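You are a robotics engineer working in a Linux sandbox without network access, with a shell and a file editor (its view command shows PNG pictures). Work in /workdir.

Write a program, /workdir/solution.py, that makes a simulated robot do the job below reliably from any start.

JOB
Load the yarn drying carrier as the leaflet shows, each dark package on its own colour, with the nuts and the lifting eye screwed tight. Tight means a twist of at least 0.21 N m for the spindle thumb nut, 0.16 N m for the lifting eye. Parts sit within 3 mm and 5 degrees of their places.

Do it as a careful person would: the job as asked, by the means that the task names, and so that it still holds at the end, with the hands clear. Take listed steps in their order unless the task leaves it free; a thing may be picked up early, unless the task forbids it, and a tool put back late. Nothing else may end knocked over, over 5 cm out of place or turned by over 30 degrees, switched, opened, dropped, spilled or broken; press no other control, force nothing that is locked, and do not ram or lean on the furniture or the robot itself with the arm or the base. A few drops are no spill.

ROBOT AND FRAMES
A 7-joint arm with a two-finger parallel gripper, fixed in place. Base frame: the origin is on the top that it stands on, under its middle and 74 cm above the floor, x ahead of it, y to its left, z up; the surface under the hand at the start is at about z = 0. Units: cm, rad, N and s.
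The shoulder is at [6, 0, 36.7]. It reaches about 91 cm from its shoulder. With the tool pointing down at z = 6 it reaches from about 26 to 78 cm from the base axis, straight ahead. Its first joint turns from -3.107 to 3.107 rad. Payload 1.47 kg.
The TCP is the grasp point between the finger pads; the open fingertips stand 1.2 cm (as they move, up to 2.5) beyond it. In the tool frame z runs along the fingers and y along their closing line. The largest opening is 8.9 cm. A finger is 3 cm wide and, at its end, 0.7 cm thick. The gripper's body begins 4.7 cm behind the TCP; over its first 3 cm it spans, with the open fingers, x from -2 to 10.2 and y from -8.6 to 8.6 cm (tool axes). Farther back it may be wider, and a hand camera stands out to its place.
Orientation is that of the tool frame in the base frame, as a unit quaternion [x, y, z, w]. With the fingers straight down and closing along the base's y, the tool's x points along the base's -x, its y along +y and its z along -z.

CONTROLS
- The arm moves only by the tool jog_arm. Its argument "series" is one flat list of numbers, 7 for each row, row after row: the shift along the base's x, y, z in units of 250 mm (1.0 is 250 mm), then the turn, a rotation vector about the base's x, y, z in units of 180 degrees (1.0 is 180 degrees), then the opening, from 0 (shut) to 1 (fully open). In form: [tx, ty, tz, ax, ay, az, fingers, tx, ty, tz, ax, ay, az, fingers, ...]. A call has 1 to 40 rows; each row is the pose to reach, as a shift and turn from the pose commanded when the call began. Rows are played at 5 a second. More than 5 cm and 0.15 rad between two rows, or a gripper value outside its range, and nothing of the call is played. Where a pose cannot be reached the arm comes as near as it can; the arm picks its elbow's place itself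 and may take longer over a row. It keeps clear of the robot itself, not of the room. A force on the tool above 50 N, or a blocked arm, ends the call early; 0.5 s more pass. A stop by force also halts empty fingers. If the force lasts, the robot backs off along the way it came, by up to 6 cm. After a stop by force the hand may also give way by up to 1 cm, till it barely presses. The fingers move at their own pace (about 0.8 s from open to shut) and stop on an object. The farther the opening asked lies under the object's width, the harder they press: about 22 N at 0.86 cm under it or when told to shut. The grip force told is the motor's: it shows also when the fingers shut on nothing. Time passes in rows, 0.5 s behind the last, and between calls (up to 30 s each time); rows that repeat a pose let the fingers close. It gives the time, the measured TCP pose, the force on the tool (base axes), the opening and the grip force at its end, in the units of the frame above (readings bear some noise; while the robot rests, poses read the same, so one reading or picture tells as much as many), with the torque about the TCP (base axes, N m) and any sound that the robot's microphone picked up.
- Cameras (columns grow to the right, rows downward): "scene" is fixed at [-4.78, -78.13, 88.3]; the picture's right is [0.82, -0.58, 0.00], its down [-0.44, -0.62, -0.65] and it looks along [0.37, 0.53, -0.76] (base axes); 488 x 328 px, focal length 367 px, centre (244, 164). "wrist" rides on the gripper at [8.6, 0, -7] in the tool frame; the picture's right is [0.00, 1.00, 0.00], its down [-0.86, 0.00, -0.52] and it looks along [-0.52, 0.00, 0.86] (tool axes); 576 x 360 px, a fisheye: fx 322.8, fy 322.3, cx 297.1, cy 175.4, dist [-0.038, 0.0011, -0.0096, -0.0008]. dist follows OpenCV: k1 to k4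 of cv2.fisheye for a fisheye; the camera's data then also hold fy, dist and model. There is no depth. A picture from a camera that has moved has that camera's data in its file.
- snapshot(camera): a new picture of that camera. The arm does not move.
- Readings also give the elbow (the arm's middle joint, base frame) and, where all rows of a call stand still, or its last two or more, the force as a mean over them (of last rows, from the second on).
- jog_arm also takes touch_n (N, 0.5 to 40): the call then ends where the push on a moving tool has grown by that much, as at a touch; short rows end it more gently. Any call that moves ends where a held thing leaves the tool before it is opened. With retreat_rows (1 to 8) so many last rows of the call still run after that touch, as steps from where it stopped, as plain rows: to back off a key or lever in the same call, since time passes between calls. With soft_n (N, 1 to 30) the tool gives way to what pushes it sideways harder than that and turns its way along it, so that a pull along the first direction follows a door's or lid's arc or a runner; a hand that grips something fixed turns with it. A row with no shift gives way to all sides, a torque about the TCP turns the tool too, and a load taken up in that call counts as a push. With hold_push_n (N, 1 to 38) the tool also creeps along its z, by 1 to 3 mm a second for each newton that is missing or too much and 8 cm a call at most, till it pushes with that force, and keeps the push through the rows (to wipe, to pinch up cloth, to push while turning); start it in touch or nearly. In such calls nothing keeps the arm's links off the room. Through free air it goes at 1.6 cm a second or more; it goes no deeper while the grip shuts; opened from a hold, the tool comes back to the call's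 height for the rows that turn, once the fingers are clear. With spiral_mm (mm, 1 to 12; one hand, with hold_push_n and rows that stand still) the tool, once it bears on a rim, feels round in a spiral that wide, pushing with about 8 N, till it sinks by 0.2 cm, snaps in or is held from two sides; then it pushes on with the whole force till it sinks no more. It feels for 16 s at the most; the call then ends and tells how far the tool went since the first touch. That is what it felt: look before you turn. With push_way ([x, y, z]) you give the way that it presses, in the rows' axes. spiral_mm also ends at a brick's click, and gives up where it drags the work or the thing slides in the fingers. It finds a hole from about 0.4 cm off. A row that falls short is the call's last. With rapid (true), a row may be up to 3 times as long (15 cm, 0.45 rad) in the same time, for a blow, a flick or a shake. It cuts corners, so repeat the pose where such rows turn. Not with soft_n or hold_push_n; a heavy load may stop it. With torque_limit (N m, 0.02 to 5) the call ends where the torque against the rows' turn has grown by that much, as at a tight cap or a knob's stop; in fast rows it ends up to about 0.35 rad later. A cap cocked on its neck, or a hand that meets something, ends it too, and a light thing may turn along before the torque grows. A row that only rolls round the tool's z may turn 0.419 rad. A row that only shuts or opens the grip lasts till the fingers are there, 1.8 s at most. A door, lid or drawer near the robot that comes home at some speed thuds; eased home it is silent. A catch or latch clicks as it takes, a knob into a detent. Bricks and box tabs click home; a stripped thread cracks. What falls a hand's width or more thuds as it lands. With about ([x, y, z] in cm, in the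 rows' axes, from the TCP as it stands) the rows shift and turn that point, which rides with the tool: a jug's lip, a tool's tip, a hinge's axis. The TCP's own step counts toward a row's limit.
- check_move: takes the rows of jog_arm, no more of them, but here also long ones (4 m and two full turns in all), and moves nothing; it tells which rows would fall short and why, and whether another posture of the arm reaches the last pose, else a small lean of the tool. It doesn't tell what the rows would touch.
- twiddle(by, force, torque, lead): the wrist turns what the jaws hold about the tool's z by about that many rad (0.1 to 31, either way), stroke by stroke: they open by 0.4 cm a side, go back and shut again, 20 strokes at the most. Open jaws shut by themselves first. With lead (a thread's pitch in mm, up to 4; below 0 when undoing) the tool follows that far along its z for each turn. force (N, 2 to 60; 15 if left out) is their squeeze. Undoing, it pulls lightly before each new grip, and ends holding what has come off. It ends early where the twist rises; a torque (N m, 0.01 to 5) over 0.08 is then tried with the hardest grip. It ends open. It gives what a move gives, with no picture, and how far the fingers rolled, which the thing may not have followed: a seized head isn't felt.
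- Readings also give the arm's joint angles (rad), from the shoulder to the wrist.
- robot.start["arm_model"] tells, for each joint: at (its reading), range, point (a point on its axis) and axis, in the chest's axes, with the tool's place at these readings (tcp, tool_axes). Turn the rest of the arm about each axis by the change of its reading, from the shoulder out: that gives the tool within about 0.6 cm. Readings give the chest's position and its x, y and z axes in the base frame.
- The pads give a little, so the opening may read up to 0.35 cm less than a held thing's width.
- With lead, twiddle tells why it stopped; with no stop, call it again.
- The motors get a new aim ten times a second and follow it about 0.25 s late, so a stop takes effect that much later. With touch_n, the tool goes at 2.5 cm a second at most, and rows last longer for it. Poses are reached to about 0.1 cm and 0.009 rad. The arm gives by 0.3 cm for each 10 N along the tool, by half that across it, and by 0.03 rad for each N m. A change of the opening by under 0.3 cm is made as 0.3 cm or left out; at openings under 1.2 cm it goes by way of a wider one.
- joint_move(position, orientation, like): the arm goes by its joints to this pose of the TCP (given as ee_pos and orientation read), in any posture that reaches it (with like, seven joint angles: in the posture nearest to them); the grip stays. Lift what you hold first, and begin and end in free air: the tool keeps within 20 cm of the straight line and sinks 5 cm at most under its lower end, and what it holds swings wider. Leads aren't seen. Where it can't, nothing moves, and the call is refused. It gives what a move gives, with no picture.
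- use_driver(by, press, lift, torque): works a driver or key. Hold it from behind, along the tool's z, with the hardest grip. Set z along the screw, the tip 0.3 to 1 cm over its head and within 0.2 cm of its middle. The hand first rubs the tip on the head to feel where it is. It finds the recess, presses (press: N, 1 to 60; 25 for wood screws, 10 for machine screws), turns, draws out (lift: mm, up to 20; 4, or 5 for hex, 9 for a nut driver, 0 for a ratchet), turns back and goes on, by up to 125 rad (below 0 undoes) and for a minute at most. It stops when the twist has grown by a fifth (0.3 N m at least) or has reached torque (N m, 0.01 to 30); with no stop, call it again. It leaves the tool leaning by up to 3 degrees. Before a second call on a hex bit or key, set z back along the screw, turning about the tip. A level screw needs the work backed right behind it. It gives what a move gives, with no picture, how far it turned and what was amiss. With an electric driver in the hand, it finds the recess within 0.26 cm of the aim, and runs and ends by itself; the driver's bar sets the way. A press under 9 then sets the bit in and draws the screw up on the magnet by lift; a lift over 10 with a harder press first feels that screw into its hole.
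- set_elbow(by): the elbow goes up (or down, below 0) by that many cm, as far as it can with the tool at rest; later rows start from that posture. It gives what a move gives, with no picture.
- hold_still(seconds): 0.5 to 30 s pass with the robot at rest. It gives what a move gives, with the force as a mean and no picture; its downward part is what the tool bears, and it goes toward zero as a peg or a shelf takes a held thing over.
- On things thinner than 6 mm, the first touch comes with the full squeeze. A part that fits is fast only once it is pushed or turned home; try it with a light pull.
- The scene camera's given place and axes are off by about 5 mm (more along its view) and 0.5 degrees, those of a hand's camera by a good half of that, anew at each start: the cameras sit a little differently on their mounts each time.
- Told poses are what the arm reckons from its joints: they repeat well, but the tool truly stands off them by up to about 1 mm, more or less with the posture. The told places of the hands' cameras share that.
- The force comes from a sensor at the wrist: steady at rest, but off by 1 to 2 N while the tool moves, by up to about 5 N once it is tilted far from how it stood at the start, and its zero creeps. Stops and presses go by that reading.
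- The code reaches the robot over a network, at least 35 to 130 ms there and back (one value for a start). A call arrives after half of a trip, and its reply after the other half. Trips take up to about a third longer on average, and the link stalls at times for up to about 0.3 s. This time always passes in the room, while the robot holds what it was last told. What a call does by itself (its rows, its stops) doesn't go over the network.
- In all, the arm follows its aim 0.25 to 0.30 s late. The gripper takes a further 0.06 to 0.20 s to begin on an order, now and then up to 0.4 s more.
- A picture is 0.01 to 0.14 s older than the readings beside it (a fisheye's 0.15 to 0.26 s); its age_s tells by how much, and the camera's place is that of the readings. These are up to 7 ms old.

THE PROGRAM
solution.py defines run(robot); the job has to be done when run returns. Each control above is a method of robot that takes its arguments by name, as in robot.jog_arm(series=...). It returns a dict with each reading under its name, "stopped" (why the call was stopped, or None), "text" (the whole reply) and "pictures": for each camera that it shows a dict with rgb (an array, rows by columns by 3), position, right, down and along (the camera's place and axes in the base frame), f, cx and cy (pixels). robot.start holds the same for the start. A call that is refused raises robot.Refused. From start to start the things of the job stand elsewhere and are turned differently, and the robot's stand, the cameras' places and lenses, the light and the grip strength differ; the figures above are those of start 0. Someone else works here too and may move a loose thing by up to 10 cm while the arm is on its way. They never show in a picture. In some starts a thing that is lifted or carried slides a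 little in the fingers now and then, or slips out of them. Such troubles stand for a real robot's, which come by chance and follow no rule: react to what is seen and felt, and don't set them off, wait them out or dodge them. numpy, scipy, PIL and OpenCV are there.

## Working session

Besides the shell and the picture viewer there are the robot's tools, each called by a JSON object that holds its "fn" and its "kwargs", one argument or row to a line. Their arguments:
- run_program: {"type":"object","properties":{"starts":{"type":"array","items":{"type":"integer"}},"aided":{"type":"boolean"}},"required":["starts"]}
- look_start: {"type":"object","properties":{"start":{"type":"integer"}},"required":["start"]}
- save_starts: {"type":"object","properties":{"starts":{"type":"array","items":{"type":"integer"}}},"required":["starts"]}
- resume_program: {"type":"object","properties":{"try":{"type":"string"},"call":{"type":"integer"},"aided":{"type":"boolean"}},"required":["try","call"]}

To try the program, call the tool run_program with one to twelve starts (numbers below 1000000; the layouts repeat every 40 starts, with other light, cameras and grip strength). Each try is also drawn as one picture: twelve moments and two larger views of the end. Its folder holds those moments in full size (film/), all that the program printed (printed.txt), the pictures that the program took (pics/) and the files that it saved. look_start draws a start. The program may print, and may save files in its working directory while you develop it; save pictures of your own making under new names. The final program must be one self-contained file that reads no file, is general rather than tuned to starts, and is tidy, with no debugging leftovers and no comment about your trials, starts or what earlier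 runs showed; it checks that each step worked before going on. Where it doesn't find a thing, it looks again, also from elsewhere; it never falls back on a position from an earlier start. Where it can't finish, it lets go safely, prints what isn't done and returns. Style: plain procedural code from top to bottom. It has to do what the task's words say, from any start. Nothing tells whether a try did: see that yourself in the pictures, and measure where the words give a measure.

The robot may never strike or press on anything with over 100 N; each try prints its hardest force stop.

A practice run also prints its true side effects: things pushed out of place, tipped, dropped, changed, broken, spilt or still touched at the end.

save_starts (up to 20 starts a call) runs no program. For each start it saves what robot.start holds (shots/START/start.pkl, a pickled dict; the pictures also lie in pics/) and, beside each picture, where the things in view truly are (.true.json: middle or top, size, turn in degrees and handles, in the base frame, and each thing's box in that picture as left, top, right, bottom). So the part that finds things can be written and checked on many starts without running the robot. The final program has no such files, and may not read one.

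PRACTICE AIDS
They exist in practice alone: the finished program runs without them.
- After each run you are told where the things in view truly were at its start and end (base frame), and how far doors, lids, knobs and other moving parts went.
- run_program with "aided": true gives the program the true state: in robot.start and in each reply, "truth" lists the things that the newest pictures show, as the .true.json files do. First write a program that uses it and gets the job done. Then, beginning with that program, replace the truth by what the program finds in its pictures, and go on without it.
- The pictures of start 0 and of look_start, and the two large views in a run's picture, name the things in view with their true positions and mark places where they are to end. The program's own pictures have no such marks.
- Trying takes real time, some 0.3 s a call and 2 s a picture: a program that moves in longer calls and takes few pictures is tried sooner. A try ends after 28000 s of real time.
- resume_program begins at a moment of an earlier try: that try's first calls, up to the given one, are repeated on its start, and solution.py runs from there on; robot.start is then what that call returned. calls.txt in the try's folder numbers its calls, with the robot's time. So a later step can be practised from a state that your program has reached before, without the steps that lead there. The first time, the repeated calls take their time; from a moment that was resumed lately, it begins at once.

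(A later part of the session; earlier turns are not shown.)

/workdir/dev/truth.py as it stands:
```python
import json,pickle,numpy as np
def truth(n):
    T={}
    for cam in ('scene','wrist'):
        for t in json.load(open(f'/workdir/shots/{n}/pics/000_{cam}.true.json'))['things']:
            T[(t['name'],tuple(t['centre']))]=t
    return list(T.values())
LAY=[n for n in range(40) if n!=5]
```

```bash
cd /workdir; cat dev/k6.py dev/k2b.py dev/dbg.py dev/e8.py
```

```text
# ---------------------------------------------------------------- screwing

# For each part: the opening that clears it as the hand goes back, its width, the TCP's height, the twist (N m) that it must
# withstand, and how much farther the hand then rolls: a nut is turned on until the pads slip over its knurl.
SCREWS = {"nut": dict(opening=4.4, width=3.05, grip=19.8, twist=0.28, beyond=0.6),
          "eye": dict(opening=5.6, width=0.95, grip=22.9, twist=0.36, beyond=0.0)}
TRAVEL = 0.8  # how far a part sinks as it is screwed home
PRESSING = dict(hold_push_n=4, push_way=[0, 0, -1])


def roll_rows(angle, step):
    count = int(abs(angle) / step) + 1
    return np.ravel([[0, 0, 0, 0, 0, -s * angle / np.pi, NOW["opening"] / 8.9] for s in np.arange(1, count + 1) / count]).tolist()


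def free_roll(robot, way):
    """How far the hand can roll from here: 1 is the way that tightens and -1 the way back."""
    short = re.search(r"fall short: row (\d+)", robot.check_move(series=roll_rows(way * 4.19, 0.3))["text"])
    return max(min(roll_room(NOW["q"][None], way, 0.08, -9)[0], 0.3 * int(short[1]) - 0.45 if short else 4.2), 0.0)


def roll(robot, angle, step, **options):
    """Roll the hand on the spot, clockwise from above; tells whether the twist stopped it."""
    return "torque" in (note(robot.jog_arm(series=roll_rows(angle, step), **options))["stopped"] or "")


def run_down(robot, kind):
    """Screw down the part between the fingers, stroke by stroke; tells whether it twice withstood the full twist."""
    screw, home, proofs, centre, options = SCREWS[kind], False, 0, NOW["place"], PRESSING
    for _ in range(40):
        if free_roll(robot, 1) < 1.5:
            set_fingers(robot, screw["opening"])
            back = free_roll(robot, -1)
            roll(robot, -back if kind == "nut" else -np.pi * (back > np.pi), 0.4)
            jog(robot, [(np.array([*centre[:2], screw["grip"]]), level(-NOW["turn"][:, 2]).T @ NOW["turn"])])
        set_fingers(robot, 0.0)
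        stroke, before = free_roll(robot, 1), NOW["place"]
        if stroke < 0.25 or abs(NOW["width"] - screw["width"]) > 0.45:
            break
        if home:
            home = roll(robot, min(stroke, 0.8), 0.05, torque_limit=screw["twist"])
            proofs = proofs + 1 if home else 0
            if home and screw["beyond"]:
                roll(robot, min(free_roll(robot, 1), screw["beyond"]), 0.15)
            if proofs == 2:
                break
            set_fingers(robot, screw["width"] + 1.0)
        else:
            home = roll(robot, stroke, 0.25, torque_limit=0.12, soft_n=2, **options)
            centre, options = (before + NOW["place"]) / 2, {}
    set_fingers(robot, screw["opening"])
    return proofs == 2


def tighten(robot, index, yaws):
    """Screw tight the nut or eye that stands on its thread; tells whether it is tight in its place.

    The hand comes down on it with the camera toward one of the yaws."""
    kind = STACKS[index][-1]
    for _ in range(3):
        if not (rise(robot) and come_over(robot, index, SCREWS[kind]["grip"], SCREWS[kind]["opening"], yaws, 3.9)):
            return False
        tight = run_down(robot, kind)
        yaws = heading(NOW["turn"][:, 0]) + (np.array([0, np.pi]) if kind == "eye" else YAWS)
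        if seated(robot, index, kind) and tight:
            return True
        if not seen_from_above(robot, index, kind, TRAVEL):
            break
    return False


def thread_takes(robot, hanging):
    """Turn the held eye back a little, then forward, and try it with a light pull; tells whether the thread holds it.

    hanging is the upward force that was read with the eye in free air."""
    z = NOW["place"][2]
    roll(robot, -min(free_roll(robot, -1), max(2.0 - free_roll(robot, 1), 0.2)), 0.2, soft_n=2)
    roll(robot, min(free_roll(robot, 1), 2.5), 0.2, torque_limit=0.12, soft_n=2, **PRESSING)
    pull = np.clip(NOW["force"][2] - hanging + 4, 3, 16)
    free = jog(robot, [(np.array([*NOW["place"][:2], z + 0.7]), NOW["turn"])], stride=0.1, touch_n=float(pull))
    lower_to(robot, z - 0.6, 3, 0.2, soft_n=1.5)
    return not free


def feel_in(robot, index, spiral):
    """Feel round with the held part until it has sunk on its thread's tip; tells whether it has."""
    reply = note(robot.jog_arm(series=[0.0] * 35, spiral_mm=spiral, **PRESSING))
    return "it sank" in (reply["stopped"] or "") and length(held_pose()[0] - spindle(index, TIPS[index] - 0.6)) < 0.7


def screw_on(robot, index):
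    """Set the held nut or eye on its thread and screw it tight; tells whether it is tight in its place."""
    kind = HELD["kind"]
    if not hover(robot, index, stack_top(STACKS[index])):
        return False
    hanging = NOW["force"][2]
    lower_to(robot, NOW["place"][2] - 2.2, 3, 0.2, soft_n=1.5)
    for spiral in (3, 4, 5):
        if kind == "nut":
            caught = feel_in(robot, index, spiral)
        else:
            caught = thread_takes(robot, hanging) or (feel_in(robot, index, spiral) and thread_takes(robot, hanging))
        if caught or not still_holding():
            break
    if not (caught and still_holding()):
        jog(robot, [(NOW["place"] + 2 * UP, NOW["turn"])], stride=0.3, soft_n=1.5)
        return False
    HELD.clear()
    STACKS[index].append(kind)
    set_fingers(robot, SCREWS[kind]["opening"])
    if tighten(robot, index, heading(NOW["turn"][:, 0]) + (np.array([0, np.pi]) if kind == "eye" else YAWS)):
        return True
    STACKS[index].pop()
    return False


# ---------------------------------------------------------------- the job

def fetch(robot, part):
    """Take a part so that it can be loaded; one that lies is first stood up on a free spot."""
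    if part["kind"] == "eye" and not inspect_eye(robot, part):
        return False
    if standing(part):
        return take(robot, part)
    if not (take(robot, part) and put_down(robot)):
        return False
    part = PARTS[-1]
    return (part["kind"] != "eye" or inspect_eye(robot, part)) and standing(part) and take(robot, part)


def free_hand(robot):
    """Get the hand empty and up out of the way; tells whether it is empty."""
    if not still_holding():
        HELD.clear()
    rise(robot)
    if HELD and not put_down(robot) and still_holding():
        return False
    HELD.clear()
    set_fingers(robot, 8.9)
    return True


def on_after_all(robot, index, kind, name):
    """After a setback, look whether the part has got onto its spindle nevertheless, and finish it if so."""
    STACKS[index].append(kind)
    if kind not in ("nut", "eye"):
        done = seen_from_above(robot, index, name)
    else:
        done = seen_from_above(robot, index, name, TRAVEL) and tighten(robot, index, YAWS)
    if not done:
        STACKS[index].pop()
    return done


def do_step(robot, index, kind, name):
    """Load one part; after a setback the table is looked over anew and the step begins again."""
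    for attempt in range(8):
        parts = [part for part in PARTS if part["name"] == name]
        if parts and fetch(robot, parts[attempt % len(parts)]) and (screw_on if kind in ("nut", "eye") else slip_on)(robot, index):
            return True
        if not (free_hand(robot) and survey(robot)):
            break
        if name in missing():
            if on_after_all(robot, index, kind, name):
                return True
            list_tumbled(kind, name)
    return False


def run(robot):
    note(robot.start)
    NOW["opening"] = 8.9
    rise(robot)
    if not survey(robot):
        print("Not done: the carrier was not found, so nothing is loaded.")
        return
    for number, step in enumerate(STEPS):
        if not do_step(robot, *step):
            print("Not done:", ", ".join(name for _, _, name in STEPS[number:]))
            return
    print("The carrier is loaded and tight.")


def blobs(pic, name, least, most):
    """Rays to the patches of one colour, and the angle that each spans."""
    mask = coloured(pic["rgb"].astype(np.float32) / CAMERA["white"].astype(np.float32), name)
    _, _, stats, middles = cv2.connectedComponentsWithStats(mask.astype(np.uint8))
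    keep = (stats[:, 4] > least) & (stats[:, 4] < most)
    return rays(pic, middles[keep]), stats[keep, 2:4].max(1) / pic["f"]


def crossings(pics, name, small, large, wanted):
    """Points above the table where patches of that colour and size are seen from two sides, the best agreed first."""
    lines = [(camera(pic)[0], ray, span) for pic in pics for ray, span in zip(*blobs(pic, name, 25, 20000))]
    points = []
    for i, (a, u, span) in enumerate(lines):
        for b, v, other_span in lines[:i]:
            if length(a - b) > 4 and u @ v < 0.99:
                s, t = np.linalg.lstsq(np.column_stack([u, -v]), b - a, rcond=None)[0]
                if length(a + s * u - b - t * v) < 0.9 and all(small < w < large for w in (s * span, t * other_span)):
                    points.append((a + s * u + b + t * v) / 2)
    points, found = np.array([p for p in points if p[2] > 0 and wanted(p)]).reshape(-1, 3), []
    while len(points) and len(found) < 8:
        near = length(points[:, None] - points) < 1.5
        best = near[np.argmax(near.sum(1))]
        found.append(np.median(points[best], 0))
        points = points[~best]
    return found


def fit_eye(pics, place, turn, give, floor):
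    """Lay the eye on the pictures: first its ring, then the way that its rod points, then all of it."""
    place, turn, _ = fit(pics, RING_EDGES, place, turn, give, (6, 4, 3, 2))
    steps = [np.linspace(-1.5 * g, 1.5 * g, 2 * int(g / 0.007) + 1) for g in give[3:5]]
    swings = np.stack([*np.meshgrid(*steps), np.zeros((len(steps[1]), len(steps[0])))], -1).reshape(-1, 3)
    turns = turn @ Rotation.from_rotvec(swings).as_matrix()
    score = sum(edge_share(pic, ROD_EDGES, place, turns) for pic in pics) - (place[2] - RING_Z * turns[:, 2, 2] < floor)
    return fit(pics, np.concatenate([RING_EDGES, ROD_EDGES]), place, turns[np.argmax(score)], give, (2, 1.5, 1.2))


def eye_in(pics, yarn):
    """The lifting eye, standing, leaning or lying, or None. yarn: the middles of things that are yellow too."""
    yellow = np.concatenate([1.61 * RING, [[x, 0, -2.5] for x in (-0.4, 0, 0.4)] * 2])
    bare = np.concatenate([2.8 * RING[::2], [[0, 0, 0]] * 4, [[0, 0, -4.4]] * 2])
    headings, rolls = (g.ravel() for g in np.meshgrid(np.arange(36) * np.pi / 18, np.arange(12) * np.pi / 12))
    rings = []
    for point in crossings(pics, "yellow", 3.0, 8.0, lambda p: p[2] < 23 and all(length(p - other) > 3.4 for other in yarn)):
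        lean = 0.0 if point[2] > 16.3 else np.arccos((point[2] - 1.4) / 16.5)
        turns = rz(headings) @ ry(lean) @ rz(rolls)
        places = point + 0.4 * turns[:, :, 2]
        seen = sorted((pic for pic in pics if in_sight(pic, point[None])[0]), key=lambda pic: length(pic["position"] - point))[:5]
        score = sum(sign * coloured(sample(pic, project(pic, places[:, None] + spots @ turns.transpose(0, 2, 1))), "yellow").mean(1)
                    for pic in seen for sign, spots in ((1, yellow), (-1, bare))) / max(len(seen), 1)
        give = [1, 1, 1] + [0.15 if lean else 0.02] * 2 + [0.3]
        for i in np.argsort(-score)[:4] if seen else []:
            if score[i] > 0.25:
                place, turn, quality = fit(seen, RING_EDGES, places[i], turns[i], give, (6, 4, 3, 2, 1.2))
                rings.append((quality + score[i], place, turn, seen, give))
    if not rings:
        return None
    _, place, turn, seen, give = max(rings, key=lambda ring: ring[0])
    place, turn, quality = fit_eye(seen, place, turn, give, 0.6 if turn[2, 2] < 0.5 else -0.6)
    if quality < 0.42 or place[2] < 0:
        return None
    return dict(kind="eye", name="eye", place=place - RING_Z * turn[:, 2], turn=turn, pics=seen)


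# Round parts from any side, about the middle of their widest part, which is that high over the foot.
WAIST = {"package": 2.9, "spacer": 0.6, "nut": 1.15}
OUTLINES = {kind: shifted(SHAPES[kind]["edges"], -WAIST[kind] * UP) for kind in ("package", "spacer")}
OUTLINES["nut"] = np.concatenate([flanks(1.45, -0.3, 0.3, 4), rim(1.42, 0.55, -1, count=24), rim(1.42, -0.55, 1, count=24)])
# Their bands of colour: radius, height, the way that they face along the axis (0 is outward), and colour (None is the yarn's).
BANDS = {"package": [(2.85, z, 0, None) for z in (-1.7, 0, 1.7)]
         + [(r, s * z, s, colour) for s in (1, -1) for r, z, colour in ((2.15, 2.65, None), (1.35, 2.9, "dark"))],
         "spacer": [(2.4, 0, 0, "orange")] + [(r, 0.6 * s, s, "orange") for s in (1, -1) for r in (1.2, 2.1)],
         "nut": [(0.47, 0.65, 1, "brass"), (1.0, 0.55, 1, "dark"), (1.35, 0, 0, "dark"), (1.3, -0.55, -1, "dark"),
                 (1.05, -0.85, 0, "brass"), (0.55, -1.15, -1, "brass"), (0.85, -1.15, -1, "brass")]}


def likeness(pics, kind, name, centres, turns):
    """For each of many poses of a round part, how well the pictures show its colours and its outline."""
    hits, seen, outline, out = {}, {}, 0, around(np.zeros(3), 1.0, 14)
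    for pic in pics:
        from_below = ((pic["position"] - centres) * turns[:, :, 2]).sum(1) < 0
        outline += edge_share(pic, OUTLINES[kind], centres, turns @ ry(np.pi * from_below)) / len(pics)
        for radius, z, facing, colour in BANDS[kind]:
            points = centres[:, None] + (radius * out + z * UP) @ turns.transpose(0, 2, 1)
            normals = (facing * UP + (not facing) * out) @ turns.transpose(0, 2, 1)
            weight = np.maximum((normals * unit(pic["position"] - points)).sum(2) - 0.15, 0) * in_sight(pic, points)
            hits[colour] = hits.get(colour, 0) + (weight * coloured(sample(pic, project(pic, points)), colour or name)).sum(1)
            seen[colour] = seen.get(colour, 1) + weight.sum(1)
    return outline * np.prod([0.1 + 0.9 * hits[colour] / seen[colour] for colour in hits], 0)


def fit_tumbled(pics, kind, name, waist, axis, spread, swing):
    """Breed poses of a round part about a first guess; gives the likest one as a part, with its likeness."""
    chance, centres, axes = np.random.default_rng(0), waist[None], axis[None]
    for step in 0.72 ** np.arange(9):
        parents = chance.integers(len(centres), size=500 if step == 1 else 200)
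        noise = chance.normal(size=(3, len(parents), 3))
        swung = unit(axes[parents] + (swing if step == 1 else step * min(swing, 0.7)) * noise[0])
        pivots = WAIST[kind] * np.sign(noise[1, :, :1]) * (noise[1, :, 1:2] > 0) * (step < 1)
        centres = np.concatenate([centres, centres[parents] + step * spread * noise[2] + pivots * (axes[parents] - swung)])
        axes = np.concatenate([axes, swung])
        turns = rz(heading(axes)) @ ry(np.arccos(np.clip(axes[:, 2], -1, 1)))
        score = likeness(pics, kind, name, centres, turns)
        best = np.argsort(-score)[:int(5 + 25 * step)]
        centres, axes = centres[best], axes[best]
        if step < 0.5 and score.max() < 0.25:
            break
    turn = turns[best[0]] @ ry(np.pi * (kind != "nut" and axes[0, 2] < 0))
    return dict(kind=kind, name=name, place=centres[0] - WAIST[kind] * turn[:, 2], turn=turn, pics=pics, likeness=score.max())


def tumbled_in(pics, kind, name, taken):
    """Round parts that lean, lie or stand on their heads, away from the places that are taken; the likest first."""
    marks = {"nut": [("dark", 1.8, 4.4), ("brass", 0.6, 2.6)], "spacer": [("orange", 3.5, 6.5)]}.get(kind, [(name, 4.5, 9.5)])
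    found = []
    for colour, small, large in marks + [("dark", 1.8, 4.4)] * (name == "white"):
        spread = SHAPES[kind]["radius"] * (0.7 if kind == "package" and colour == "dark" else 0.3)
        for point in crossings(pics, colour, small, large, lambda p: p[2] < 7.5 and length((taken - p)[:, :2]).min() > 2.6):
            seen = sorted((pic for pic in pics if in_sight(pic, point[None])[0]), key=lambda pic: length(pic["position"] - point))[:5]
            if len(seen) > 1:
                found.append(fit_tumbled(seen, kind, name, point, UP, spread, 9.0))
    return sorted((part for part in found if part["likeness"] > 0.42), key=lambda part: -part["likeness"])


import pickle,time,sys
np.set_printoptions(precision=2,suppress=True,linewidth=250)
LOG=[]; _F=open('trace.txt','w'); _D=[0]; _T=[0.0]
def _s(x,n=150):
    if isinstance(x,dict): return '{%s %s}'%(x.get('name',''),_s(x.get('place','')))
    if isinstance(x,tuple): return '('+', '.join(_s(y) for y in x)+')'
    if isinstance(x,np.ndarray) and x.shape==(3,3): return 'z'+str(x[:,2])
    if isinstance(x,(float,np.floating)): return '%.2f'%x
    if isinstance(x,list) and x and isinstance(x[0],dict): return '[%d]'%len(x)
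    return str(x)[:n].replace('\n','')
def P(*a): print(' '*_D[0],*a,file=_F,flush=True)
def _trace(name):
    f=globals()[name]
    def g(*a,**k):
        args=' '.join(_s(x,30) for x in a if isinstance(x,(int,str,float,dict)))
        big=name in _BIG
        if big: P('>',name,args,'t=%.0f'%_T[0]); _D[0]+=1
        try: r=f(*a,**k)
        finally:
            if big: _D[0]-=1
        P('<',name,'' if big else args,'=',_s(r)); return r
    globals()[name]=g
_BIG=[n for n in 'do_step survey take slip_on screw_on tighten run_down hover seated put_down inspect_eye free_hand come_over on_after_all seen_from_above'.split() if n in globals()]
for n in _BIG+[n for n in 'recheck measure_held measure_eye aim find_carrier reach_down shut_on eye_in shows_on feel_in thread_takes'.split() if n in globals()]: _trace(n)
_snap=snap
def snap(robot):
    p=_snap(robot); p['i']=len(LOG)
    LOG.append(dict(pic=p,p=NOW['place'],R=NOW['turn'],w=NOW['width'],held={k:v for k,v in HELD.items() if k!='pics'},stacks=[list(s) for s in STACKS],carrier=dict(CARRIER),cam=dict(CAMERA),parts=[dict(x,pics=[q['i'] for q in x['pics']]) for x in PARTS],spots=list(SPOTS),t=_T[0],truth=_TR[0]))
    P('snap',len(LOG)-1,NOW['place']); return p
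_fit=fit; _LASTFIT=[None]
def fit(*a,**k):
    r=_fit(*a,**k); _LASTFIT[0]=r
    import sys
    who=sys._getframe(1).f_code.co_name
    if who in ('recheck','shows_on','fit_carrier_','measure_eye'): P('  fit',who,_s(r))
    return r
_mh=measure_held
def measure_held(pic):
    b=(HELD['place'].copy(),HELD['turn'][:,2].copy()); r=_mh(pic); P('  held',b[0],b[1],'->',HELD['place'],HELD['turn'][:,2]); return r
_me=measure_eye
def measure_eye(pics):
    b=(HELD['place'].copy(),HELD['turn'][:,2].copy()); r=_me(pics); P('  held',b[0],b[1],'->',HELD['place'],HELD['turn'][:,2]); return r
_sv=survey
def survey(robot):
    r=_sv(robot); P('  found',CARRIER.get('place'),'missing',missing(),'spots',[s[:2].round() for s in SPOTS],[(p['name'],p['place'].round(1)) for p in PARTS]); return r
_lt=list_tumbled
def list_tumbled(kind,name):
    n=len(PARTS); _lt(kind,name); P('tumbled',name,[(middle(p),p['turn'][:,2],round(p['likeness'],2)) for p in PARTS[n:]])
_gg=go_to_gate
def go_to_gate(robot,ways,posts):
    w=_gg(robot,ways,posts)
    P('way',len(ways),'None' if w is None else 'rank %d cost %.1f z%s x%s q%s'%([i for i,x in enumerate(ways) if x is w][0],w['cost'],w['turn'][:,2],w['turn'][:,0],w['q'])); return w
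_TR=[None]
class _R:
    def __init__(s,r): s.r=r; s.start=r.start; s.Refused=r.Refused; s.n=0
    def __getattr__(s,name):
        def call(**k):
            try: r=getattr(s.r,name)(**k)
            except s.r.Refused as e: P('REFUSED',name,NOW['q'],np.array(k.get('like',0)),str(e)[:60]); raise
            s.n+=1
            _T[0]=r.get('t',_T[0])
            if r.get('truth'): _TR[0]=r['truth']
            o={a:b for a,b in k.items() if a not in('series','position','orientation','like','seconds','camera')}
            if name=='check_move':
                if 'fall short' in r['text'] and sys._getframe(1).f_code.co_name!='free_roll': P('#%d'%s.n,name,r['text'][:200])
            elif name not in('snapshot','hold_still') and (o or r.get('stopped') or r.get('heard') or _VERB[0]):
                ex={a:b for a,b in r.items() if a in('heard','fingers rolled','strokes','the tool went since the first touch')}
                P('#%d'%s.n,name,','.join('%s=%s'%(a[:6],b) for a,b in o.items() if a!='push_way'),'p',np.array(r['ee_pos']),'w',r['width'],'F',r['wrist_force'],'T',r['wrist_torque'],'q7 %.1f'%r['joint angles'][6],'STOP '+str(r['stopped'])[11:(110 if 'spiral_mm' in k else 60)] if r.get('stopped') else '',_s(str(ex),120) if ex else '', r['text'][r['text'].find('the twist'):][:70] if name=='twiddle' else '')
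            return r
        return call
_VERB=[False]
_run=run
def run(robot):
    try: _run(_R(robot))
    finally:
        pickle.dump(LOG,open('log.pkl','wb')); print('stacks',[len(s) for s in STACKS],'t %.0f cpu %.0f'%(_T[0],time.process_time()))


def _run(robot):
    note(robot.start); NOW['opening']=8.9; rise(robot); survey(robot)
    seen={tuple(t['centre']):t for l in LOG for t in (l['truth'] or []) if 5<t.get('tilt',0) and 'eye' not in t['name']}
    for t in seen.values():
        kind='nut' if 'nut' in t['name'] else 'package'; name='nut' if kind=='nut' else t['name'].split()[0]
        P('case',t['name'],t['centre'],t['tilt'])
        part=[p for p in PARTS if p['name']==name and length(middle(p)-t['centre'])<2]
        for attempt in range(4):
            if not part:
                n=len(PARTS); list_tumbled(kind,name); part=PARTS[n:]
            if not part: print('not found'); break
            if fetch(robot,part[0]):
                ok=hover(robot,1,12); robot.snapshot(camera='wrist')
                print(name,'attempt',attempt,'hover',ok,middle(dict(kind=kind,place=held_pose()[0],turn=held_pose()[1])),[(x['centre'],x['tilt']) for x in _TR[0] if x['centre'][2]>15 and x['name']==t['name']])
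                free_hand(robot); PARTS[-1]['pics']=[]; break
            free_hand(robot); survey(robot); part=[]
```

```bash
cd /workdir; cat dev/k0.py dev/k2.py dev/vt.py
```

```text
"""Load the yarn drying carrier. Lengths are in cm and angles in rad, in the base frame."""
import re

import cv2
import numpy as np
from scipy.optimize import least_squares
from scipy.spatial.transform import Rotation

UP = np.array([0.0, 0.0, 1.0])

# ---------------------------------------------------------------- seeing

CAMERA = {"mount": np.zeros(6), "white": np.full(3, 180.0)}  # both are measured on the first pictures
# Colours: least and greatest hue in degrees, saturation, and brightness against the table's.
COLOURS = {"red": (345, 371, 0.45, 1, 0.2, 9), "pink": (305, 348, 0.17, 0.55, 0.3, 9), "orange": (12, 36, 0.45, 1, 0.3, 9),
           "yellow": (38, 64, 0.45, 1, 0.3, 9), "brass": (20, 60, 0.25, 1, 0.25, 9), "green": (105, 162, 0.35, 1, 0.15, 9),
           "blue": (216, 250, 0.52, 1, 0.15, 9), "white": (0, 360, 0, 0.16, 0.4, 9), "steel": (0, 360, 0, 0.27, 0.3, 9),
           "dark": (0, 360, 0, 0.4, 0, 0.68), "tray": (190, 222, 0.17, 0.5, 0.4, 9),
           "green ring": (105, 162, 0.13, 1, 0.15, 9), "blue ring": (216, 255, 0.13, 1, 0.15, 9),
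           "red ring": (340, 375, 0.13, 1, 0.2, 9), "table": (0, 360, 0, 0.12, 0.8, 1.3)}


def camera(pic, mount=None):
    mount = CAMERA["mount"] if mount is None else mount
    axes = np.array([pic["right"], pic["down"], pic["along"]])
    return pic["position"] + mount[:3] @ axes, cv2.Rodrigues(mount[3:])[0] @ axes


def bent(pic, angle):
    return 1 + sum(k * angle ** (2 * i + 2) for i, k in enumerate(pic["dist"]))


def project(pic, points, mount=None):
    eye, axes = camera(pic, mount)
    v = (points - eye) @ axes.T
    off = np.hypot(v[..., 0], v[..., 1]) + 1e-9
    angle = np.minimum(np.arctan2(off, v[..., 2]), 1.35)
    return v[..., :2] * (angle * bent(pic, angle) / off)[..., None] * [pic["f"], pic["fy"]] + [pic["cx"], pic["cy"]]


def rays(pic, pixels):
    flat = (pixels - np.array([pic["cx"], pic["cy"]])) / [pic["f"], pic["fy"]]
    angle = length(flat)
    for _ in range(8):
        angle = length(flat) / bent(pic, angle)
    return np.concatenate([unit(flat) * np.sin(angle)[..., None], np.cos(angle)[..., None]], -1) @ camera(pic)[1]


def sample(pic, pixels):
    """Colours at a table of pixels, with the table top as white."""
    u, v = np.moveaxis(pixels.astype(np.float32), -1, 0)
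    colours = cv2.remap(pic["rgb"].astype(np.float32), u, v, cv2.INTER_LINEAR, borderMode=cv2.BORDER_REPLICATE)
    return colours / CAMERA["white"].astype(np.float32)


def table_colour(pics):
    pixels = np.concatenate([pic["rgb"][::4, ::4].reshape(-1, 3) for pic in pics]).astype(float)
    bright = pixels.mean(1) > np.percentile(pixels.mean(1), 55)
    return np.median(pixels[bright & (np.ptp(pixels, axis=1) < 0.25 * pixels.max(1))], 0)


def coloured(colours, name):
    hue, sat, bright = np.moveaxis(cv2.cvtColor(colours, cv2.COLOR_RGB2HSV), -1, 0)
    h0, h1, s0, s1, b0, b1 = COLOURS[name]
    return ((hue - h0) % 360 <= h1 - h0) & (sat >= s0) & (sat <= s1) & (bright >= b0) & (bright <= b1)


def in_sight(pic, points):
    """Which points lie in the picture and not behind the fingers or the balls listed as hiding things."""
    pixels, eye = project(pic, points), camera(pic)[0]
    inside = ((pixels > 3) & (pixels < np.array(pic["rgb"].shape[1::-1]) - 4)).all(-1)
    balls = pic["hiders"]
    way, far = unit(points - eye), length(points - eye)
    along = way @ (balls[:, :3] - eye).T
    behind = (length(balls[:, :3] - eye) ** 2 - along ** 2 < balls[:, 3] ** 2) & (along < far[..., None])
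    return inside & ~behind.any(-1)


def masked(pic, balls):
    return dict(pic, hiders=np.concatenate([pic["hiders"], np.reshape(balls, (-1, 4))]))


def around(centre, radius, count=32):
    angle = np.arange(count) * 2 * np.pi / count
    return centre + radius * np.stack([np.cos(angle), np.sin(angle), 0 * angle], -1)


def share(pic, points, name):
    """The share of the visible points that have a colour."""
    seen = in_sight(pic, points)
    return (coloured(sample(pic, project(pic, points)[None]), name)[0] & seen).sum() / max(seen.sum(), len(seen) / 2)


def busy(pic, points):
    """How much of an edge lies at each of a table of points, from 0 to 1."""
    smooth = cv2.GaussianBlur(np.sqrt(pic["rgb"] / CAMERA["white"] + 0.05).astype(np.float32), (0, 0), 0.9)
    slope = length(np.concatenate([cv2.Sobel(smooth, -1, *d) for d in ((1, 0), (0, 1))], 2))
    u, v = np.moveaxis(project(pic, points).astype(np.float32), -1, 0)
    return np.clip(cv2.remap(slope, u, v, cv2.INTER_LINEAR) / 0.15 - 0.5, 0, 1)


def plan_view(pic, centre, half, step):
    """The picture as a map of the level plane through centre, and the place of each of its pixels."""
    ticks = np.arange(-half, half, step)
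    grid = centre + np.stack([*np.meshgrid(ticks, ticks), np.zeros((len(ticks),) * 2)], -1)
    return sample(pic, project(pic, grid)), grid


def circles(pic, z, radii):
    """Places on the level z round which edges of all these radii run, the clearest first."""
    eye, axes = camera(pic)
    depth = eye[2] - z
    step = np.clip(depth / 330, 0.06, 0.13)
    view, grid = plan_view(pic, eye + axes[2] * depth / -axes[2, 2], min(1.3 * depth, 50), step)
    view = cv2.GaussianBlur(view, (0, 0), 0.8)
    gx, gy = cv2.Sobel(view, -1, 1, 0) / 8, cv2.Sobel(view, -1, 0, 1) / 8
    power = (gx * gx + gy * gy).sum(2) + 0.0004
    field = (gx * gx - gy * gy).sum(2) / power, 2 * (gx * gy).sum(2) / power
    ticks = np.arange(-int(max(radii) / step) - 3, int(max(radii) / step) + 4)
    x, y = np.meshgrid(ticks, ticks)
    bands = [np.exp(-(np.hypot(x, y) - r / step) ** 2 / 2) for r in radii]
    band, angle = sum(b / b.sum() for b in bands) / len(radii), 2 * np.arctan2(y, x)
    score = sum(cv2.filter2D(f, -1, (band * wave(angle)).astype(np.float32)) for f, wave in zip(field, (np.cos, np.sin)))
    peak = (score > 0.36) & (score >= cv2.dilate(score, np.ones((15, 15))))
    return [(grid[peak][i], score[peak][i]) for i in np.argsort(-score[peak])[:40]]


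def rim(radius, z, side=0, tube=0.0, count=40):
    """Edge rows for a circle: point, tangent, outward direction, rounding, and the side that shows it (0: both)."""
    out = around(np.zeros(3), 1.0, count)
    return np.column_stack([radius * out + z * UP, np.cross(UP, out), out, np.full(count, tube), np.full(count, side)])


def flanks(radius, low, high, count):
    """Edge rows for the two outlines of a cylinder."""
    return np.array([[0, 0, z, *UP, 0, 0, 0, s * radius, 0] for z in np.linspace(low, high, count) for s in (1, -1)])


def edge_points(pic, model, place, turn):
    """Where a part's edges lie as seen in a picture, their tangents, and which of them face the camera."""
    points, tangent, out = (model[:, i:i + 3] @ turn.swapaxes(-1, -2) for i in (0, 3, 6))
    way = place + points - camera(pic)[0]
    across = unit(np.cross(tangent, way))
    across *= np.where((across * out).sum(-1) < 0, -1, 1)[..., None]
    return place + points + across * model[:, 9:10], tangent, model[:, 10] * (way * out).sum(-1) <= 0


def edge_share(pic, model, places, turns, gap=1.0):
    """For each of many poses of a part, how much of its outline lies on edges in the picture."""
    points, tangent, facing = edge_points(pic, model, places[..., None, :], turns)
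    pixels, seen = project(pic, points), facing & in_sight(pic, points)
    normal = gap * unit(project(pic, points + 0.05 * tangent) - pixels)[..., ::-1] * [-1, 1]
    step = length(np.sqrt(sample(pic, pixels + normal) + 0.05) - np.sqrt(sample(pic, pixels - normal) + 0.05))
    return (step / (step + 0.06) * seen).sum(1) / np.maximum(seen.sum(1), len(model) / 3)


def match_edges(pic, model, place, turn, window):
    """Search across each predicted edge; gives the rows seen, the edges' pixels, normals and strengths."""
    points, tangent, facing = edge_points(pic, model, place, turn)
    rows = np.flatnonzero(facing & in_sight(pic, points))
    if len(rows) < 4:
        return rows[:0], np.zeros((0, 2)), np.zeros((0, 2)), np.zeros(0)
    pixels = project(pic, points[rows])
    along = unit(project(pic, points[rows] + 0.05 * tangent[rows]) - pixels)
    normal = along[:, ::-1] * [-1, 1]
    steps = np.arange(-2 * window - 2, 2 * window + 2.01, 0.5)
    line = pixels[:, None] + steps[:, None] * normal[:, None]
    colours = np.sqrt(sum(sample(pic, line + s * along[:, None]) for s in (-1, 0, 1)) / 3 + 0.05)
    slope = length(cv2.GaussianBlur(colours[:, 2:] - colours[:, :-2], (5, 1), 1.0))
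    ridge = (slope[:, 1:-1] >= slope[:, :-2]) & (slope[:, 1:-1] >= slope[:, 2:])
    best = np.argmax(ridge * slope[:, 1:-1] * np.exp(-(steps[2:-2] / window) ** 2 / 2), 1) + 1
    before, top, after = (slope[np.arange(len(rows)), best + k] for k in (-1, 0, 1))
    shift = steps[best + 1] + np.clip(0.25 * (after - before) / (2 * top - before - after + 1e-9), -0.5, 0.5)
    return rows, pixels + shift[:, None] * normal, normal, np.clip(top / 0.05, 0, 1)


def fit(pics, model, place, turn, give, windows=(3, 2, 1.2)):
    """Lay a part's edges on the pictures. give: how far it may be off along the base's axes and about its own.

    Gives the place, the axes, and the share of the edges in sight that were found where they belong."""
    give = np.maximum(give, 1e-4)

    def pose(x):
        return place + x[:3] * give[:3], turn @ cv2.Rodrigues(x[3:] * give[3:])[0]

    def misses(x):
        return np.concatenate([((project(pic, edge_points(pic, model[rows], *pose(x))[0]) - pixels) * normal).sum(1)
                               for pic, (rows, pixels, normal, _) in zip(pics, matches)])

    x = np.zeros(6)
    for window in windows:
        matches = [match_edges(pic, model, *pose(x), window) for pic in pics]
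        strength = np.concatenate([m[3] for m in matches])
        if len(strength) < 12:
            return place, turn, 0.0
        for _ in range(4):
            miss = misses(x)
            jac = np.stack([(misses(x + d) - miss) / 1e-3 for d in 1e-3 * np.eye(6)], 1)
            weight = strength / (1 + (2 * miss / window) ** 2) ** 2
            x = x - np.linalg.solve(jac.T * weight @ jac + np.eye(6), jac.T * weight @ miss + x)
    return *pose(x), (strength * np.exp(-misses(x) ** 2 / 2)).mean()


def shifted(model, by):
    return model + np.concatenate([by, np.zeros(8)])


# The lifting eye, about the middle of its ring: z runs up the rod, y through the ring.
RING_Z = 17.85  # over the rod's foot
RING = np.array([[np.sin(a), 0, np.cos(a)] for a in np.linspace(-2.5, 2.5, 22)])
RING_EDGES = np.concatenate([np.column_stack([1.61 * RING, np.cross([0, 1, 0], RING), RING, np.full(22, tube), np.zeros(22)])
                             for tube in (0.48, -0.48)] + [rim(0.78, -2.85, 1, count=16)])
ROD_EDGES = np.concatenate([flanks(0.56, -13, -4, 4), flanks(0.86, -17.2, -15, 3), rim(0.9, -14.35, 1, count=24),
                            rim(0.6, -14.25, 1, count=16), rim(0.87, -RING_Z, 1, count=24)])
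# Each kind of part, about its foot: its size, its middle, the edges that it shows, and the radii of those on its top.
SHAPES = {
    "package": dict(height=5.8, radius=2.85, middle=2.9, tops=[1.6], edges=np.concatenate([
        rim(1.65, 5.85, -1), rim(1.6, 5.48, 1), rim(0.83, 5.7, count=24), rim(2.3, 5.08, -1, 0.5), rim(2.28, 0.85, 1, 0.5),
        flanks(2.85, 1.5, 4.5, 8)])),
    "spacer": dict(height=1.2, radius=2.43, middle=0.6, tops=[2.4, 0.9], edges=np.concatenate([
        rim(2.33, 1.25, -1), rim(0.87, 1.1, count=30), rim(2.41, 0.22, 1)])),
    "plate": dict(height=1.2, radius=2.62, middle=0.6, tops=[2.55, 1.35, 0.8], edges=np.concatenate([
        rim(2.25, 0.74, -1, 0.3), rim(1.4, 1.3, count=30), rim(0.88, 1.27, count=30), rim(2.3, 0.26, 1, 0.3)])),
    "nut": dict(height=1.7, radius=1.55, middle=0.85, tops=[0.65], edges=np.concatenate([rim(0.59, 1.85), rim(0.42, 1.8, count=24)])),
    "seat": dict(height=0.0, radius=3.4, middle=0.0, tops=[3.4, 2.0], edges=np.concatenate([rim(3.4, 0), rim(2.0, 0, count=30)])),
    "eye": dict(height=RING_Z + 2.1, radius=2.1, middle=RING_Z, tops=[], edges=shifted(RING_EDGES, RING_Z * UP))}
DISC_Z, SEAT_Z = 2.7, 3.0  # the carrier's top with the rings on it, and the bosses that bear the packages
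DARK, PALE = ("green", "blue", "red"), ("yellow", "white", "pink")  # by spindle, counter-clockwise from above


def recognise(pic, kind, top):
    """The name of the part whose top is centred there, if the colours round it suit the kind."""
    if kind == "package":
        shares = {name: share(pic, around(top - 0.4 * UP, 2.25), name) for name in DARK + PALE}
        name = max(shares, key=shares.get)
        return name if shares[name] > 0.55 and share(pic, around(top, 1.3), "dark") > 0.6 else None
    if kind == "seat":
        shares = {name: share(pic, around(top, 2.7), name + " ring") for name in DARK}
        name = max(shares, key=shares.get)
        return name if shares[name] > 0.55 and share(pic, around(top, 3.9), name + " ring") < 0.4 else None
    bands = {"spacer": [(1.3, "orange"), (2.0, "orange")], "plate": [(1.1, "steel"), (2.0, "steel")],
             "nut": [(0.5, "brass"), (1.05, "dark")]}[kind]
    return kind if min(share(pic, around(top, radius), name) for radius, name in bands) > 0.5 else None


def sightings(pic, kind, floor):
    """The upright parts of one kind that stand at about that height in a picture."""
    shape, found = SHAPES[kind], []
    for top, score in circles(pic, floor + shape["height"], shape["tops"]):
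        name = recognise(pic, kind, top)
        sight_line = np.linspace(top, pic["position"], 60)
        if name and not ((sight_line > STAND_LOW) & (sight_line < STAND_HIGH)).all(1).any():
            place, _, quality = fit([pic], shape["edges"], top - shape["height"] * UP, np.eye(3), [1, 1, 0.3, 0, 0, 0])
            if quality > 0.6:
                found.append(dict(kind=kind, name=name, place=place, merit=score * (quality - 0.5), pic=pic,
                                  pixel=project(pic, place + shape["height"] * UP)))
    return found


def grouped(found):
    """The sightings of each part put together, the best seen part first."""
    groups = []
    for one in sorted(found, key=lambda s: -s["merit"]):
        same = [g for g in groups if (g[0]["kind"], g[0]["name"]) == (one["kind"], one["name"])
                and length(g[0]["place"] - one["place"]) < 2.4]
        if same:
            same[0].append(one)
        else:
            groups.append([one])
    return sorted(groups, key=lambda g: -sum(s["merit"] for s in g))


def calibrate(groups):
    """Find how the camera sits on its mount, so that the sightings of each part agree."""
    groups = [g for g in groups if len(g) > 1 and sum(s["merit"] for s in g) > 0.3]
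    tops = np.array([g[0]["place"] + SHAPES[g[0]["kind"]]["height"] * UP for g in groups]).reshape(-1, 3)
    seat = np.array([g[0]["kind"] == "seat" for g in groups], bool)
    levels = np.array([SHAPES[g[0]["kind"]]["height"] for g in groups]) + np.where(seat, DISC_Z, 0.4)
    spread = np.array([0.3] * 3 + [0.006] * 3)

    def misses(x):
        points = x[6:].reshape(-1, 3)
        off = [project(s["pic"], p, x[:6] * spread) - s["pixel"] for g, p in zip(groups, points) for s in g]
        return np.concatenate([np.ravel(off) / 0.5, x[:6] / 2, (points[:, 2] - levels) / np.where(seat, 0.05, 0.4)])

    first = np.concatenate([CAMERA["mount"] / spread, tops.ravel()])
    CAMERA["mount"] = least_squares(misses, first, loss="soft_l1", max_nfev=25).x[:6] * spread


def locate(group):
    """The place of a part that its sightings agree on."""
    height = SHAPES[group[0]["kind"]]["height"]
    lhs, rhs = np.diag([0, 0, 0.03]), 0.03 * (group[0]["place"][2] + height) * UP
    for one in group:
        eye, ray = camera(one["pic"])[0], rays(one["pic"], one["pixel"])
        across = (np.eye(3) - np.outer(ray, ray)) * one["merit"] * (60 / length(one["place"] - eye)) ** 2
        lhs, rhs = lhs + across, rhs + across @ eye
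    return np.linalg.solve(lhs, rhs) - height * UP
import sys,pickle,time; sys.path.insert(0,'/workdir/dev')
for f in ('k0','k1','k2','k2b','k3','k4','k5','k6'): exec(open(f'/workdir/dev/{f}.py').read())
from truth import *
from mont import mont
np.set_printoptions(precision=2,suppress=True,linewidth=200)
def load(run):
    L=pickle.load(open(f'/workdir/runs/{run}/log.pkl','rb')); out=[]
    for l in L:
        if l.get('cam','wrist')!='wrist': out.append(None); continue
        R=l['R'] if 'R' in l else Rotation.from_quat(l['q']).as_matrix()
        b=finger_balls(l.get('w',7)); 
        out.append(dict(l['pic'],place=l['p'],turn=R,truth=l.get('truth'),hiders=np.column_stack([l['p']+b[:,:3]@R.T,b[:,3]+0.2])))
    return out
def white(pics):
    px=np.concatenate([p['rgb'][::4,::4].reshape(-1,3) for p in pics if p]).astype(float)
    s=np.ptp(px,axis=1)/px.max(1).clip(1); b=px.mean(1)
    CAMERA['white']=np.median(px[(s<.25)&(b>np.percentile(b,55))],0)
KIND=lambda t:'package' if 'yarn' in t['name'] else 'spacer' if 'spacer' in t['name'] else 'plate' if 'plate' in t['name'] else 'nut' if 'nut' in t['name'] else 'eye' if 'eye' in t['name'] else 'carrier'
def tparts(T):
    out=[]
    for t in T:
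        k=KIND(t)
        if k=='carrier':
            for nm,a in zip(DARK,np.radians(t.get('yaw',0)+np.array([-90,30,150]))): out.append(dict(kind='seat',name=nm,place=np.array([t['centre'][0]+6.5*np.cos(a),t['centre'][1]+6.5*np.sin(a),2.7]),tilt=0))
        elif k!='eye': out.append(dict(kind=k,name=t['name'].split()[0] if k=='package' else k,place=np.array([*t['centre'][:2],t['foot_top_z'][0]]),tilt=t.get('tilt',0)))
    return out
def overlay(pic,model,place,turn,half=None,K=4):
    P,_,f=edge_points(pic,model,place,turn); uv=project(pic,P); ok=f&in_sight(pic,P)
    c=uv.mean(0); half=half or int(abs(uv-c).max()*1.25)+4; K=200/half
    M=np.array([[K,0,200-K*c[0]],[0,K,200-K*c[1]]]); im=cv2.warpAffine(pic['rgb'],M,(400,400),flags=cv2.INTER_CUBIC)
    for p in uv[ok]: cv2.circle(im,tuple(int(round(x*4)) for x in (p-c)*K+200),5,(255,0,255),-1,cv2.LINE_AA,2)
    return im
import os
def prepared(run):
    pics=load(run); white(pics); f=f'/workdir/runs/{run}/cal.pkl'
    if not os.path.exists(f):
        CAMERA['mount']=np.zeros(6)
        F=[s for p in pics for k in SHAPES if k!='eye' for s in sightings(p,k,2.7 if k=='seat' else .4)]
        G=grouped(F); calibrate(G)
        for s in F: s['pic']=[i for i,p in enumerate(pics) if p is s['pic']][0]
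        pickle.dump((CAMERA['mount'],G),open(f,'wb'))
    CAMERA['mount'],G=pickle.load(open(f,'rb'))
    for g in G:
        for s in g: s['pic']=pics[s['pic']]
    return pics,G
SURV=[f'014_start{n}' for n in [1,2,3,4,6,7,8,9,10,11,14,23]]
def logof(run): return pickle.load(open(f'/workdir/runs/{run}/log.pkl','rb'))
def restore(l):
    NOW.update(place=l['p'],turn=l['R'],width=l['w']); HELD.clear(); HELD.update(l['held']); CAMERA.update(l['cam']); CARRIER.clear(); CARRIER.update(l['carrier'])
    for a,b in zip(STACKS,l['stacks']): a[:]=b
    PARTS[:]=[dict(p) for p in l['parts']]
    return l['pic']
```

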